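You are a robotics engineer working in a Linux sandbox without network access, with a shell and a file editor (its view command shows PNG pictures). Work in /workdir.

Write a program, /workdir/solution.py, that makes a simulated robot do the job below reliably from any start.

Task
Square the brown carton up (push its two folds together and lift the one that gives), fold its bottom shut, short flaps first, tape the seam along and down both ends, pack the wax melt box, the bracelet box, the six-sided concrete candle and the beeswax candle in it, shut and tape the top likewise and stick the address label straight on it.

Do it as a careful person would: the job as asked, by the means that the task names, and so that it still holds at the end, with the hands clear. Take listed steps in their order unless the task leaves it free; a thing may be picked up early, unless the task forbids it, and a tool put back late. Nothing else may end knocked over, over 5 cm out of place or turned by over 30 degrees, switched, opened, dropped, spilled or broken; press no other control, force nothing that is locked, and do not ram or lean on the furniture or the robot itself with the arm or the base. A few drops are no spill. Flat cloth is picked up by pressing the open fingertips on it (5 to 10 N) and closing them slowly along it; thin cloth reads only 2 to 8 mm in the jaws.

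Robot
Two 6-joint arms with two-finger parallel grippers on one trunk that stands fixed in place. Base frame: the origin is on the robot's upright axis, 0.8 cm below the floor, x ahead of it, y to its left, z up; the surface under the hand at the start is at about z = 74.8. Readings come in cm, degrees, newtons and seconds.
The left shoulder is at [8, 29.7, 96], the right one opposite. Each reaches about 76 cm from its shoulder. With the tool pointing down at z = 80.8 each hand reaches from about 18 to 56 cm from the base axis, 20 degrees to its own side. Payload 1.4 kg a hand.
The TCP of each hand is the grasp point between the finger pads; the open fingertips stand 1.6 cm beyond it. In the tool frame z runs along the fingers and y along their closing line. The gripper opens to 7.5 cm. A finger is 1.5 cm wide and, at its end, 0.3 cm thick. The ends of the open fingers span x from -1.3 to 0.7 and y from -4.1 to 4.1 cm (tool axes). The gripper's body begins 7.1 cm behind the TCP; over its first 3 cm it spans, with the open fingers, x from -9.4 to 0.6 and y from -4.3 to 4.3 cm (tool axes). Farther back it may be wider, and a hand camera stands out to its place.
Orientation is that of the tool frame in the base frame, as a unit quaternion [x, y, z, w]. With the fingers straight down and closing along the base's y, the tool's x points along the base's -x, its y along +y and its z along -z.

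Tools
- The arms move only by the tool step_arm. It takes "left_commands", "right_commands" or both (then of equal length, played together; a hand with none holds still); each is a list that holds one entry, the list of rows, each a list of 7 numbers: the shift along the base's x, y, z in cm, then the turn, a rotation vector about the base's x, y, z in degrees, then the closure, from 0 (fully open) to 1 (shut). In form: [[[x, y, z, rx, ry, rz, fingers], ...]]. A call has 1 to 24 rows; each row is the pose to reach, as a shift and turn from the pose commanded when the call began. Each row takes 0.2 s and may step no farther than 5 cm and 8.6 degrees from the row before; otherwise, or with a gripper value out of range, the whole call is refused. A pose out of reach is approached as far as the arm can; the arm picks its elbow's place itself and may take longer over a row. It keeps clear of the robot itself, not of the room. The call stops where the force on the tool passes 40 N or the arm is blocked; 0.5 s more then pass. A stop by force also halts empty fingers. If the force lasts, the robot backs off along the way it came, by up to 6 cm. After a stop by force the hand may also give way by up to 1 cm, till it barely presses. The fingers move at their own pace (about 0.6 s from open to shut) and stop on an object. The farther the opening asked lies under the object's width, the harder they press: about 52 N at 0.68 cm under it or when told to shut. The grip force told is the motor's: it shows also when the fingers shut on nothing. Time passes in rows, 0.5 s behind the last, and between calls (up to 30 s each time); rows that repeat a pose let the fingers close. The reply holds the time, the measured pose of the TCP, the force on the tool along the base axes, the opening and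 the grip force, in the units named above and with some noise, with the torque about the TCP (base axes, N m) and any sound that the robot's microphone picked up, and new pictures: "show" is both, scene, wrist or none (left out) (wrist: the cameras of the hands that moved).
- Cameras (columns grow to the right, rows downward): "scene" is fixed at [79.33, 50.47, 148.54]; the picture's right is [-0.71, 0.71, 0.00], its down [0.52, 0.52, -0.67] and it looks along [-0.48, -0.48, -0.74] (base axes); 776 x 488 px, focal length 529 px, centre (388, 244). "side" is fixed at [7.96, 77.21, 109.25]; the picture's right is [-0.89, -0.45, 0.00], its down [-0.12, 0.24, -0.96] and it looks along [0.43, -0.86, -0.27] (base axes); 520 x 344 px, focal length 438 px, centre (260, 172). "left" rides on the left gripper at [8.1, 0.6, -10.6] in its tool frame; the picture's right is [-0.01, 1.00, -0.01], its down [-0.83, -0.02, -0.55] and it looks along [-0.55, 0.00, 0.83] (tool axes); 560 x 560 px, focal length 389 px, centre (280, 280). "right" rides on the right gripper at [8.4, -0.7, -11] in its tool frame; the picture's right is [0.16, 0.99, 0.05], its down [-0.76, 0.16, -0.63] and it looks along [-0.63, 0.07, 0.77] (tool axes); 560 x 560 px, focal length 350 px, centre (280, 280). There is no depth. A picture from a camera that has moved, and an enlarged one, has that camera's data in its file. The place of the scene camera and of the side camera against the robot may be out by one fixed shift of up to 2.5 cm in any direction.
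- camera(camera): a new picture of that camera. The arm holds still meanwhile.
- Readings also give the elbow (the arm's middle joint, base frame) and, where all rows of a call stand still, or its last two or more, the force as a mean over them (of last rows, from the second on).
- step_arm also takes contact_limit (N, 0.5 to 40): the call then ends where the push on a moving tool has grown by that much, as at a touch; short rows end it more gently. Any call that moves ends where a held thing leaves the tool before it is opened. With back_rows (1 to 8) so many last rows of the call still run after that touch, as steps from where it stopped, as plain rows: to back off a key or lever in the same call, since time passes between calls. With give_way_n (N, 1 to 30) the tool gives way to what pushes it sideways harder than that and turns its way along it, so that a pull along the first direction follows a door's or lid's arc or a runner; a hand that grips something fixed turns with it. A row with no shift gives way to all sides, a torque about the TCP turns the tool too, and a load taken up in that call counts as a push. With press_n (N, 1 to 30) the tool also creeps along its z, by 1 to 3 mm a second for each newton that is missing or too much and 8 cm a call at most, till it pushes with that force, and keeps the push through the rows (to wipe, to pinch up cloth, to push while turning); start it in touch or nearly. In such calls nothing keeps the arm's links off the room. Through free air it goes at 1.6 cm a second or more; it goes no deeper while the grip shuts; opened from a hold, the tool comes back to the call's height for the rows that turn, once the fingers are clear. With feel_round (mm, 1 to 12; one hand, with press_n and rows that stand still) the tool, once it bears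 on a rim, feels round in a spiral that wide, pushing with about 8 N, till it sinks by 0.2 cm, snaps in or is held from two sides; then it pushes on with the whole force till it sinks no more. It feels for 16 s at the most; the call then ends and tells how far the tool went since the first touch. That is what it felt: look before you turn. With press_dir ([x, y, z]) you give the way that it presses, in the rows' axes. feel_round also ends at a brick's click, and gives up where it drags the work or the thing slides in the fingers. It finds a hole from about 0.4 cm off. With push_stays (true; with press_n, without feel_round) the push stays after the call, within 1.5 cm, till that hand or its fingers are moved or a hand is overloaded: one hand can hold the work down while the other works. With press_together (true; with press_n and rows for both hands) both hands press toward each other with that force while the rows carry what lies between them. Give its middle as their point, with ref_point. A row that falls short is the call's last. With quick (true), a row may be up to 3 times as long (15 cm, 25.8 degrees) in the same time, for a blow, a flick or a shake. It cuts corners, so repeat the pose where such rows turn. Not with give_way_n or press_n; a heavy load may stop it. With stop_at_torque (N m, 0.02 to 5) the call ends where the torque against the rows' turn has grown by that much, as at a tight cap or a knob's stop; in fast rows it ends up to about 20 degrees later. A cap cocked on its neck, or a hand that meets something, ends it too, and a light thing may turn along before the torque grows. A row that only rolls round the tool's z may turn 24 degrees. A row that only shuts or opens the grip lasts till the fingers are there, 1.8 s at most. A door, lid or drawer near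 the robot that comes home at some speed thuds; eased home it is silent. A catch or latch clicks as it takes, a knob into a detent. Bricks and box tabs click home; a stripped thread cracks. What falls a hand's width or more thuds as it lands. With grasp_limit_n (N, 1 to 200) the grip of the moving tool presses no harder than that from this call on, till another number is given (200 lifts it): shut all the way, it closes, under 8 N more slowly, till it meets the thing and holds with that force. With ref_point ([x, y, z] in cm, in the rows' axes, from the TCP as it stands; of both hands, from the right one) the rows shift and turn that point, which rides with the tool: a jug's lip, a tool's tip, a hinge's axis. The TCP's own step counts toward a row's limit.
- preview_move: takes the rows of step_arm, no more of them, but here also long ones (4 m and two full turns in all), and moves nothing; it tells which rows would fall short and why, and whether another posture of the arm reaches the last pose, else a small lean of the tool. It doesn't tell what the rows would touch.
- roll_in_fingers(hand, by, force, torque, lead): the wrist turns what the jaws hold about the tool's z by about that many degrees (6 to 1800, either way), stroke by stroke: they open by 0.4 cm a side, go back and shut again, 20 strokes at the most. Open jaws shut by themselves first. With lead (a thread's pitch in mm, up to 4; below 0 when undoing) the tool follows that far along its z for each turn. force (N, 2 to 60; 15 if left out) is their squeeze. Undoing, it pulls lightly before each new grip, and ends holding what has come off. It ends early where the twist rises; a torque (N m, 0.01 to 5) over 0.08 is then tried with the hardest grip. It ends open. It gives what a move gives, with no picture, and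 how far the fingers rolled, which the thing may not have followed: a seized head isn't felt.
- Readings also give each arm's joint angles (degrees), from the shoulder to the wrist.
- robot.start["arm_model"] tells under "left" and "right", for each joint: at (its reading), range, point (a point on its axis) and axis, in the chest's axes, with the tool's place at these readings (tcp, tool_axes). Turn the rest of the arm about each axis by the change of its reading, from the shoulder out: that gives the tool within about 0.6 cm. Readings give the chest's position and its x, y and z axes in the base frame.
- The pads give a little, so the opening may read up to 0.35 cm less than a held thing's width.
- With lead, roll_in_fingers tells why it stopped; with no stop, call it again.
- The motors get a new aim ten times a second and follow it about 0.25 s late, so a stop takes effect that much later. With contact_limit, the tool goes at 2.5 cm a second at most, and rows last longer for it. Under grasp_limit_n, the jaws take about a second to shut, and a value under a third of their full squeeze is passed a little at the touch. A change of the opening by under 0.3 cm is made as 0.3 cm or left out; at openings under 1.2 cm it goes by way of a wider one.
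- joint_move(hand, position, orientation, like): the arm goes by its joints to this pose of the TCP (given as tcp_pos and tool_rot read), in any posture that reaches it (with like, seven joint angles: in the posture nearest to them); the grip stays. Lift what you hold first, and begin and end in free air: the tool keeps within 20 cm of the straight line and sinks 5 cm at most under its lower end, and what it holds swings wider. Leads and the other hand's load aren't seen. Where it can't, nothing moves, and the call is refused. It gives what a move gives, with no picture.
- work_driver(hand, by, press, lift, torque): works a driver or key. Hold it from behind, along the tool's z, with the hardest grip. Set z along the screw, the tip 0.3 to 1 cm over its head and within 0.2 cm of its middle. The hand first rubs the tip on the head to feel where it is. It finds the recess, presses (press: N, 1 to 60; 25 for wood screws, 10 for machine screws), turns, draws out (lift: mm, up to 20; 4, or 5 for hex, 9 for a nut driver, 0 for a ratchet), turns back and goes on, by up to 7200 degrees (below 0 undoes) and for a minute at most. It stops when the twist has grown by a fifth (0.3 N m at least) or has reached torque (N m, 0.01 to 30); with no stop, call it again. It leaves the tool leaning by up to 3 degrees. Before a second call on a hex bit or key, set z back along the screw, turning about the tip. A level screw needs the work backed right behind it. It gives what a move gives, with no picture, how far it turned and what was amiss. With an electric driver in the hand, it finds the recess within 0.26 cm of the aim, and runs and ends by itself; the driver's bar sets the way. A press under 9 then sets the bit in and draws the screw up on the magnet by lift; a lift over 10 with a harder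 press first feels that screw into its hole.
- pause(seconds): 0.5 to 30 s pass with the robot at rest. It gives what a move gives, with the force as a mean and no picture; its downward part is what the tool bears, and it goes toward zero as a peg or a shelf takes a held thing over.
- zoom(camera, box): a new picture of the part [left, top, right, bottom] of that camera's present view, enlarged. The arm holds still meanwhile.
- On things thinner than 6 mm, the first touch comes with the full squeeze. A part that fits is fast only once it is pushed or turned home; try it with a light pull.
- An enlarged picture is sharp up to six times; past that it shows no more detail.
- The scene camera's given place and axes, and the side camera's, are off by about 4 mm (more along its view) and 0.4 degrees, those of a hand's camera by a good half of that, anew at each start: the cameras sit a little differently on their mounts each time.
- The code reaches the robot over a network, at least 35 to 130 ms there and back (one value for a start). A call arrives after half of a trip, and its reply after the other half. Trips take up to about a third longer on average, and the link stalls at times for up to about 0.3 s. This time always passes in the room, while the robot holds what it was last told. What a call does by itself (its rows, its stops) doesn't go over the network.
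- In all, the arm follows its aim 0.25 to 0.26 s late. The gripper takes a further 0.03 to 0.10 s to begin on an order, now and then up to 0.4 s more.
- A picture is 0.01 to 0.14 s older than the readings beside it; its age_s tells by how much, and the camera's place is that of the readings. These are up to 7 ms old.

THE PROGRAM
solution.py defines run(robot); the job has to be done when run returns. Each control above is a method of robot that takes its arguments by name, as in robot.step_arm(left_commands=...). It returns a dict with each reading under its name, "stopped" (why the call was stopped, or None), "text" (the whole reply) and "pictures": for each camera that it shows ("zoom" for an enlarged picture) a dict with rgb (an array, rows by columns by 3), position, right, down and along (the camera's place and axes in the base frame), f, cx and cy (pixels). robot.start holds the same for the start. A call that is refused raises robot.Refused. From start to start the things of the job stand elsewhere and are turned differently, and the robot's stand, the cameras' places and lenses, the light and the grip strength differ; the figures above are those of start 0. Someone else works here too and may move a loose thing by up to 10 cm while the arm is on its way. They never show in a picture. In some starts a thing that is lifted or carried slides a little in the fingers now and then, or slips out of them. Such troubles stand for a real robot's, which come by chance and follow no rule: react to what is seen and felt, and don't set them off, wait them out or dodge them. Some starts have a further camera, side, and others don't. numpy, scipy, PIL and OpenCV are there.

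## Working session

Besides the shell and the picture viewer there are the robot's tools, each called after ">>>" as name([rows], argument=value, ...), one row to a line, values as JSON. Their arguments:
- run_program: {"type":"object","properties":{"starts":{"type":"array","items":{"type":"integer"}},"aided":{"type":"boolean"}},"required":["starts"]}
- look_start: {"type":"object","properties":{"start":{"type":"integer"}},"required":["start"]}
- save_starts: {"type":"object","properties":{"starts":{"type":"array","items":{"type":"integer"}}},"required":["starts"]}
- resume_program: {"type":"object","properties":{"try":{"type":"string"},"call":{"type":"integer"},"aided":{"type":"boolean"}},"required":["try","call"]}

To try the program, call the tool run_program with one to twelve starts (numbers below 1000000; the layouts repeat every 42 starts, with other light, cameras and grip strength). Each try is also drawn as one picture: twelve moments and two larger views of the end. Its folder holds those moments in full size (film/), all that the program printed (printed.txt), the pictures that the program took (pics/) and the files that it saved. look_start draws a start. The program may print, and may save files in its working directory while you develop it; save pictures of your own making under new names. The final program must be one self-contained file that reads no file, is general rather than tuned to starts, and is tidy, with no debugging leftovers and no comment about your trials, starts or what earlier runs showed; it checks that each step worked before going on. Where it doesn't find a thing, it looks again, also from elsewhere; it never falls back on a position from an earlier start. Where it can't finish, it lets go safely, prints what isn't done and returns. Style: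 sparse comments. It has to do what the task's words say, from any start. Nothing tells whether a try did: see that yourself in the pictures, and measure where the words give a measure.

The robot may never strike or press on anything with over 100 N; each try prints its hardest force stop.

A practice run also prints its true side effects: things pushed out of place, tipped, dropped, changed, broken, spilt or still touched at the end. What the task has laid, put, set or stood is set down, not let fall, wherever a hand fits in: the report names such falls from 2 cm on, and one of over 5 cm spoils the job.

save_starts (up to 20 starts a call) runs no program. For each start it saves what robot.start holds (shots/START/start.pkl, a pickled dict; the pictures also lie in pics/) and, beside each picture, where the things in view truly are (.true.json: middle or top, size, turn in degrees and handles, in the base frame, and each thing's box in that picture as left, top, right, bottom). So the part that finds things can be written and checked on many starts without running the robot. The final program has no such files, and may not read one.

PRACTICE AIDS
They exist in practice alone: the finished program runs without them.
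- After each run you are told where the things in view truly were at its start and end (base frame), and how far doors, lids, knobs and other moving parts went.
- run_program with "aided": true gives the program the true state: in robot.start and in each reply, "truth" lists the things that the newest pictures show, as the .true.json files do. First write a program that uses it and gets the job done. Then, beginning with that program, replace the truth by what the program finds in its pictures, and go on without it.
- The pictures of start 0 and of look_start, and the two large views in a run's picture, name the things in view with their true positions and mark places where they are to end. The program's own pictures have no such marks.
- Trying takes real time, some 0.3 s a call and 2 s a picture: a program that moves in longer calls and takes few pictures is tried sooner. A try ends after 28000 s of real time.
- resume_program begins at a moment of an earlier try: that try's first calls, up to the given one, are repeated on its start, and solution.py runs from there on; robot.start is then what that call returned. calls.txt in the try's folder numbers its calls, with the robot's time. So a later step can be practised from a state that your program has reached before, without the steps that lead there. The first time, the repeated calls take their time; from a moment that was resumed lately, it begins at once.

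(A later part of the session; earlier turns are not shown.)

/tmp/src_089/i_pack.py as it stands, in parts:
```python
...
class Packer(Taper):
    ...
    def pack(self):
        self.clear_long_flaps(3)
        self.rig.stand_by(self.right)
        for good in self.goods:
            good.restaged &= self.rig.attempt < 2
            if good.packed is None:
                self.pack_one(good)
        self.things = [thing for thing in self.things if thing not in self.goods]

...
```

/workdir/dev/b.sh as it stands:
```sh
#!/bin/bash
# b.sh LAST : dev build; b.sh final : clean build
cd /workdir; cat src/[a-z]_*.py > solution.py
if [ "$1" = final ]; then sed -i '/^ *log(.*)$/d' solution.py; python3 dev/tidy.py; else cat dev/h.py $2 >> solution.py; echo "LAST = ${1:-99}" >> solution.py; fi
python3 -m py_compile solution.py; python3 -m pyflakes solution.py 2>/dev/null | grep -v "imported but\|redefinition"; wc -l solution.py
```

```bash
cd /workdir && cat src/h_tape.py
```

```text
# ---------------------------------------------------------------- taping and turning over

END = LONG / 2 + BOARD + ROLLER_RADIUS
# Roller along the seam and above the top, the gun's pitch, push outward and downward, the gun's yaw.
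TAPE_START = ((END + 2.5, 3, 37), (END + 2.5, -1.2, 45, 0, 0, -8), (END + 1.8, -4.8, 55, 0, 0, -14))
TAPE_FAR_END = ((END + .5, -5, 58, -7, 0, -15), (END + .4, -3.2, 57, -7, 0, -13), (END + .3, -1.5, 55, -7, 0, -9))
TAPE_FAR_EDGE = ((END, .1, 52, -7, -1, -6), (END - .4, 1.1, 49, -6, 0, -3), (END - 1.8, 1.4, 46, -4.5, 3))
TAPE_TOP = tuple((x, ROLLER_RADIUS - .3, pitch, -pull, 6) for x, pitch, pull in (
    (8.6, 45, 3.5), (8.6, 45, 1), (5.5, 44, 4.5), (2, 43, 4.5), (-2, 40, 4.5), (-5.5, 35, 4.5), (-9, 31, 4.5), (-9, 31, 1)))
TAPE_NEAR_EDGE = ((-10.3, .9, 30, -3, 4), (-END, .6, 30, -2, 1), (-END - .1, -.4, 30))
TAPE_NEAR_END = ((-END + .3, -.8, 30, 6, 1), (-END + .3, -2.6, 29, 7.5, 2), (-END + .3, -4.5, 28, 7.5, 3))
TAPE_CUT = ((-END + .6, -4.5, 40, 7.5, 2), (-END + .8, -4.5, 50, 7, 2), (-END + .4, -4.5, 58, 6, 3))
TAPE_OFF = ((-15.5, -5, 52),)
PIVOT = vec(-3.5, 0, 1.6 - TALL / 2)


def roller_in_hand(grasp):
    return PAD + (ROLLER - grasp.point) @ grasp.R


def roll_tape(grasp, top, stages):
    """Aims for the gun's roller on the lengthwise carton."""
    def aim(x, z, pitch, outward=0, down=0, yaw=0):
        G = spin(yaw) @ turn(pitch * Y) @ turn(90 * X)
        return Aim(vec(x, 0, top + z), G @ grasp.R, None, vec(outward, 0, -down), roller_in_hand(grasp))

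    return [aim(*stage) for stage in stages]


class Taper(Folder):
    def taping_site(self, rim):
        sites = self.sites(np.arange(42, 54), np.arange(-7, 4), range(18, 40, 3))
        counter = span_short_flaps(rim, 0, 1.5, 0) if rim < TALL + 2 else back_wall(rim, 2.5)
        stages = TAPE_START + TAPE_NEAR_EDGE + TAPE_NEAR_END + TAPE_OFF
        aims = {self.left: [push_left_flap(rim, -2, .5), counter, push_left_flap(rim, 5.6, 0, 0, 25)],
                self.right: [pinch_right_flap(rim), push_right_flap(rim, .4, 4.8), hold_right_flap(rim, -4, 1),
                             *roll_tape(grasp_on(self.gun, self.gun.tilt, 0), rim, stages)]}
        cost = norm((sites - vec(47, -2, self.level, 28)) / vec(10, 10, 1, 20), axis=1)
        return self.choose_site(sites, cost, .85 * FOOTPRINT, aims, [self.gun])

    def take_gun(self):
        gun, site = self.gun, self.carton.x
        self.stretches = []
        grasp, = self.pick(gun, lambda: [grasp_on(gun, gun.tilt, 0)])
        self.go(self.right, site, roll_tape(grasp, rim_height(site) + BOARD, TAPE_START)[0], .7)
        gun.grasp = self.in_hand(gun, grasp)

    def run_tape(self):
        """Up the far end, along the seam and down the near end, while the left hand holds the carton."""
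        rig, gun, grasp, left, right = self.rig, self.gun, self.gun.grasp, self.left, self.right
        site, rim = self.carton.x, rim_height(self.carton.x)
        hold, track, S = partial(push_left_flap, rim + .1), site[:4].copy(), spin(site[3])

        def roller():
            return (right.point(roller_in_hand(grasp)) - site[:3]) @ S

        def depth():
            return rim + BOARD - roller()[2]

        def roll(stages, face=ZERO, speed=.6, veer=ZERO):
            """Keeps to the seam, and takes the face that the roller presses on to be where it is felt."""
            rig.heard = ''
            for aim in roll_tape(grasp, rim + BOARD, stages):
                track[:3] += S @ veer
                self.play(track, {right: [aim]}, speed, swing=3)
                off = roller() - aim.point
                shift = (track - site[:4])[:3] @ S * (1 - face) + .8 * off * face - .6 * off * Y
                track[:3] = site[:3] + S @ np.clip(shift, (-4, -1.3, -1.2), 1.2)
                log('roller', *roller_state(self, grasp), shift.round(1))
            return rig.heard

        def note(heard, in_place=True):
            self.stretches.append(in_place and 'rip' in heard and 'snap' not in heard)
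            log('stretch', self.stretches, heard)

        roll(TAPE_START, speed=1)
        self.play(self.seat, {left: [hold(-2.4, -.5, 18, ahead=2, roll=28)]})
        low_enough = depth() > 2.5
        note(roll(TAPE_FAR_END, X), low_enough)
        roll(TAPE_FAR_EDGE, veer=-.5 * Y)
        roll(TAPE_TOP[:2], Z)
        self.play(self.seat, {left: [hold(-2.4, .6, 2, roll=28), hold(-1, 1.5, roll=28)]}, 1.5)
        self.play(site, {left: [hold(5.6, 1.5, 0, 60, -1), hold(5.6, 0, 12, 60, -1)]}, 1.5)
        note(roll(TAPE_TOP[2:5], Z, veer=.15 * Y) + roll(TAPE_TOP[5:], Z, veer=.4 * Y))
        self.play(site, {left: [hold(5.6, 1.5, 0, 60, -1), hold(5.6, 1.5, 0, 25, 0), hold(5.6, -.3, 15, 25, 0)]})
        on_top = depth()
        roll(TAPE_NEAR_EDGE[:2])
        for _ in range(4):
            if depth() < on_top + .8:
                roll(TAPE_NEAR_EDGE[1:2], veer=-X)
        roll(TAPE_NEAR_EDGE[2:])
        heard = roll(TAPE_NEAR_END, X)
        note(heard.partition('snap')[0], depth() > 4)
        roll(TAPE_CUT)
        roll(TAPE_OFF, speed=1.5)
        self.play(site, {left: [hold(5.6, 2, 0, 25, 0), hold(13, 6, 0, 25, 0)]}, 2)
        self.put(gun, gun.x[:4], grasp)

    def tape_has_run(self):
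        return sum(self.stretches) == 3

    def seam_is_covered(self):
        carton, self.taped = self.carton, True
        carton.x[LEFT_FLAP:FAR_FLAP + 1] = 90
        top = rim_height(carton.x) + BOARD
        strip = partial(upright, [cuboid(-LONG / 2 - BOARD, LONG / 2 + BOARD, -2.4, 2.4, top, top + .01)])
        with suppress(Failed):
            views = self.watch(*self.rig.arms)
            found = fit(strip, carton.x[:4], (1, 1, 0, 3), views)
            log('strip', found.evidence, (found.x[:3] - carton.x[:3]) @ spin(carton.x[3]), found.x[3] - carton.x[3])
            if found.evidence > .35 and norm(found.x[:3] - carton.x[:3]) < 1.8:
                return True
        self.taped = False
        return False

    def tape(self):
        if not self.tape_has_run():
            self.run_tape()
        if not self.tape_has_run():
            raise Failed('the tape did not run off in one piece')
        if not self.seam_is_covered():
            raise Failed('the tape does not cover the seam')

    def prepare_to_tape_again(self):
        if not (self.stretches and self.seam_is_covered()):
            self.watch(*self.rig.arms)
            self.fold_long_flaps()
        elif self.tape_has_run():
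            return
        else:
            self.seat = self.carton.x
            self.go(self.left, self.seat, push_left_flap(rim_height(self.seat), -2.4, 2, roll=28))
        self.take_gun()

    def put_gun_back(self):
        """As near to where it lay at first as the carton allows."""
        def distance(sites):
            return norm(wrap(sites - self.gun_home) / vec(3, 3, 1, 20), axis=-1)

        self.rig.stand_by(self.left)
        if distance(self.gun.x[:4]) > 1:
            sites = self.gun_home + np.stack(grid(range(-12, 13), range(-20, 5), [0], range(-30, 31, 10)), -1)
            room = self.room_for(self.gun, sites, dots(self.neighbours(self.gun)) * (X + Y))
            self.shift(self.gun, sites, np.sqrt(distance(sites)) + 3 * lack(room, 1.5))
        self.rig.stand_by(self.right)

    def side_grip(self, arm, stages):
        """The closed fingers against a long wall. Only their very ends have grip, so they lean but little."""
        azimuth, dip, roll = grid(range(-44, 45, 4), range(0, 25, 4), range(0, 360, 20))
        z = toward(azimuth - 90 * arm.side) * cos(dip)[:, None] - np.outer(sin(dip), Z)
        R = frame(z, np.cross(z, Z)) @ spin(roll)

        def aims(R):
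            return [seen_from_base(site, Aim(vec(x, arm.side * (SHORT / 2 + BOARD + out), height),
                                             R @ spin(twist - arm.side * pitch), 1, -arm.side * push * Y))
                    for site, x, height, twist, pitch, out, push in stages]

        lean = norm(arm.side * R[:, 1, :2] + (.05, 0), axis=1)
        best, flaw = self.rig.choose({arm: postures(arm, np.zeros(4), aims(R))}, 15 * np.maximum(lean, .12) ** 2, 2,
                                     opening=0, shape=self.obstacles(self.carton), alone=True)
        log('side', flaw, azimuth[best], dip[best], arm.side * R[best, 1], margin(postures(arm, np.zeros(4), aims(R[best]))).min().round())
        return aims(R[best])

    def carry_by_walls(self, place, legs):
        """Between both hands' fingertips, through legs of stages: site, place along it, height, twist and pitch."""
        carton, arms, squeeze = self.carton, self.rig.arms, (8, 11, 6, 13)[self.rig.attempt]
        first, last = (carton.x[:4].copy(), place[0], place[2], 0, legs[0][0][-1]), legs[-1][-1]
        legs = [[(*first, 1.5, 0), (*first, 0, 0), (*first, 0, squeeze)],
                *([(*stage, 0, squeeze) for stage in leg] for leg in legs), [(*last, 0, 0), (*last, 3.5, 0)]]
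        paths, slacks = {arm: self.side_grip(arm, sum(legs, [(*first, 3.5, 0)])) for arm in arms}, []
        for arm in arms:
            self.go(arm, np.zeros(4), paths[arm].pop(0))

        def snug(aim):
            return aim._replace(point=aim.point + aim.force / squeeze * sum(slacks[:1]) / 2)

        for leg in legs:
            if slacks and slacks[-1] > slacks[0] + .8:
                raise Failed('the carton has slipped from the fingertips')
            self.play(np.zeros(4), {arm: [snug(path.pop(0)) for _ in leg] for arm, path in paths.items()}, .7, rest=3)
            slacks.append(SHORT + 2 * BOARD - norm(self.left.point() - self.right.point()))
            log('slack', slacks[-1].round(2))
        carton.x[:4] = last[0]

    def swing_over(self):
        """Lifts the carton near its open end; twisting the hands against each other lets it swing round."""
        carton, goal = self.carton, vec(43, 0, self.level, 4)
        if carton.x[4] < 0:
            raise Failed('the carton has rolled the wrong way')
        goal[0] += max(0, 1.5 - self.inset(upright([FOOTPRINT], goal)[0]).min())
        if norm((carton.x[:4] - goal) / vec(5, 4, 9, 7)) > 1:
            middle = tumbled(ZERO, carton.x[4])
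            self.carry_by_walls(middle, [[(site, 0, middle[2], 0, 0) for site in np.linspace(carton.x[:4], goal, 4)[1:]]])
        self.carry_by_walls(tumbled(PIVOT, carton.x[4]), [
            [(goal, PIVOT[0], 20, twist, -12) for twist in (0, *(10, -10) * 4, 0)],
            [(goal, *place, 0, 20) for place in ((-8.5, 19.5), (-8.5, 18), (-4, 16.8), (1, 15.3))],
            [(goal, *place, 0, 20) for place in ((4, 13), (4.5, 8.9))]])
        carton.x[4] = 180

    def watch_tumbling(self):
        self.watch_angle(0, self.carton.x[4:], (-90, 0, 90, 180))

    def turn_over(self):
        carton = self.carton
        if carton.model is standing_carton:
            carton.model, carton.x, self.taped = tumbling_carton, np.r_[carton.x[:4], 0], False
        if carton.x[4] != 180:
            self.swing_over()
            self.watch_tumbling()
        if carton.x[4] != 180:
            raise Failed('the carton does not swing over')
        carton.model, carton.x = standing_carton, np.r_[carton.x[:4], 90, 0, 0, 0, 0, 90]
```

```bash
cd /workdir && sed -i 's/self.clear_long_flaps(3)/self.clear_long_flaps(15)/' src/i_pack.py && dev/b.sh
```

```text
2514 solution.py
```

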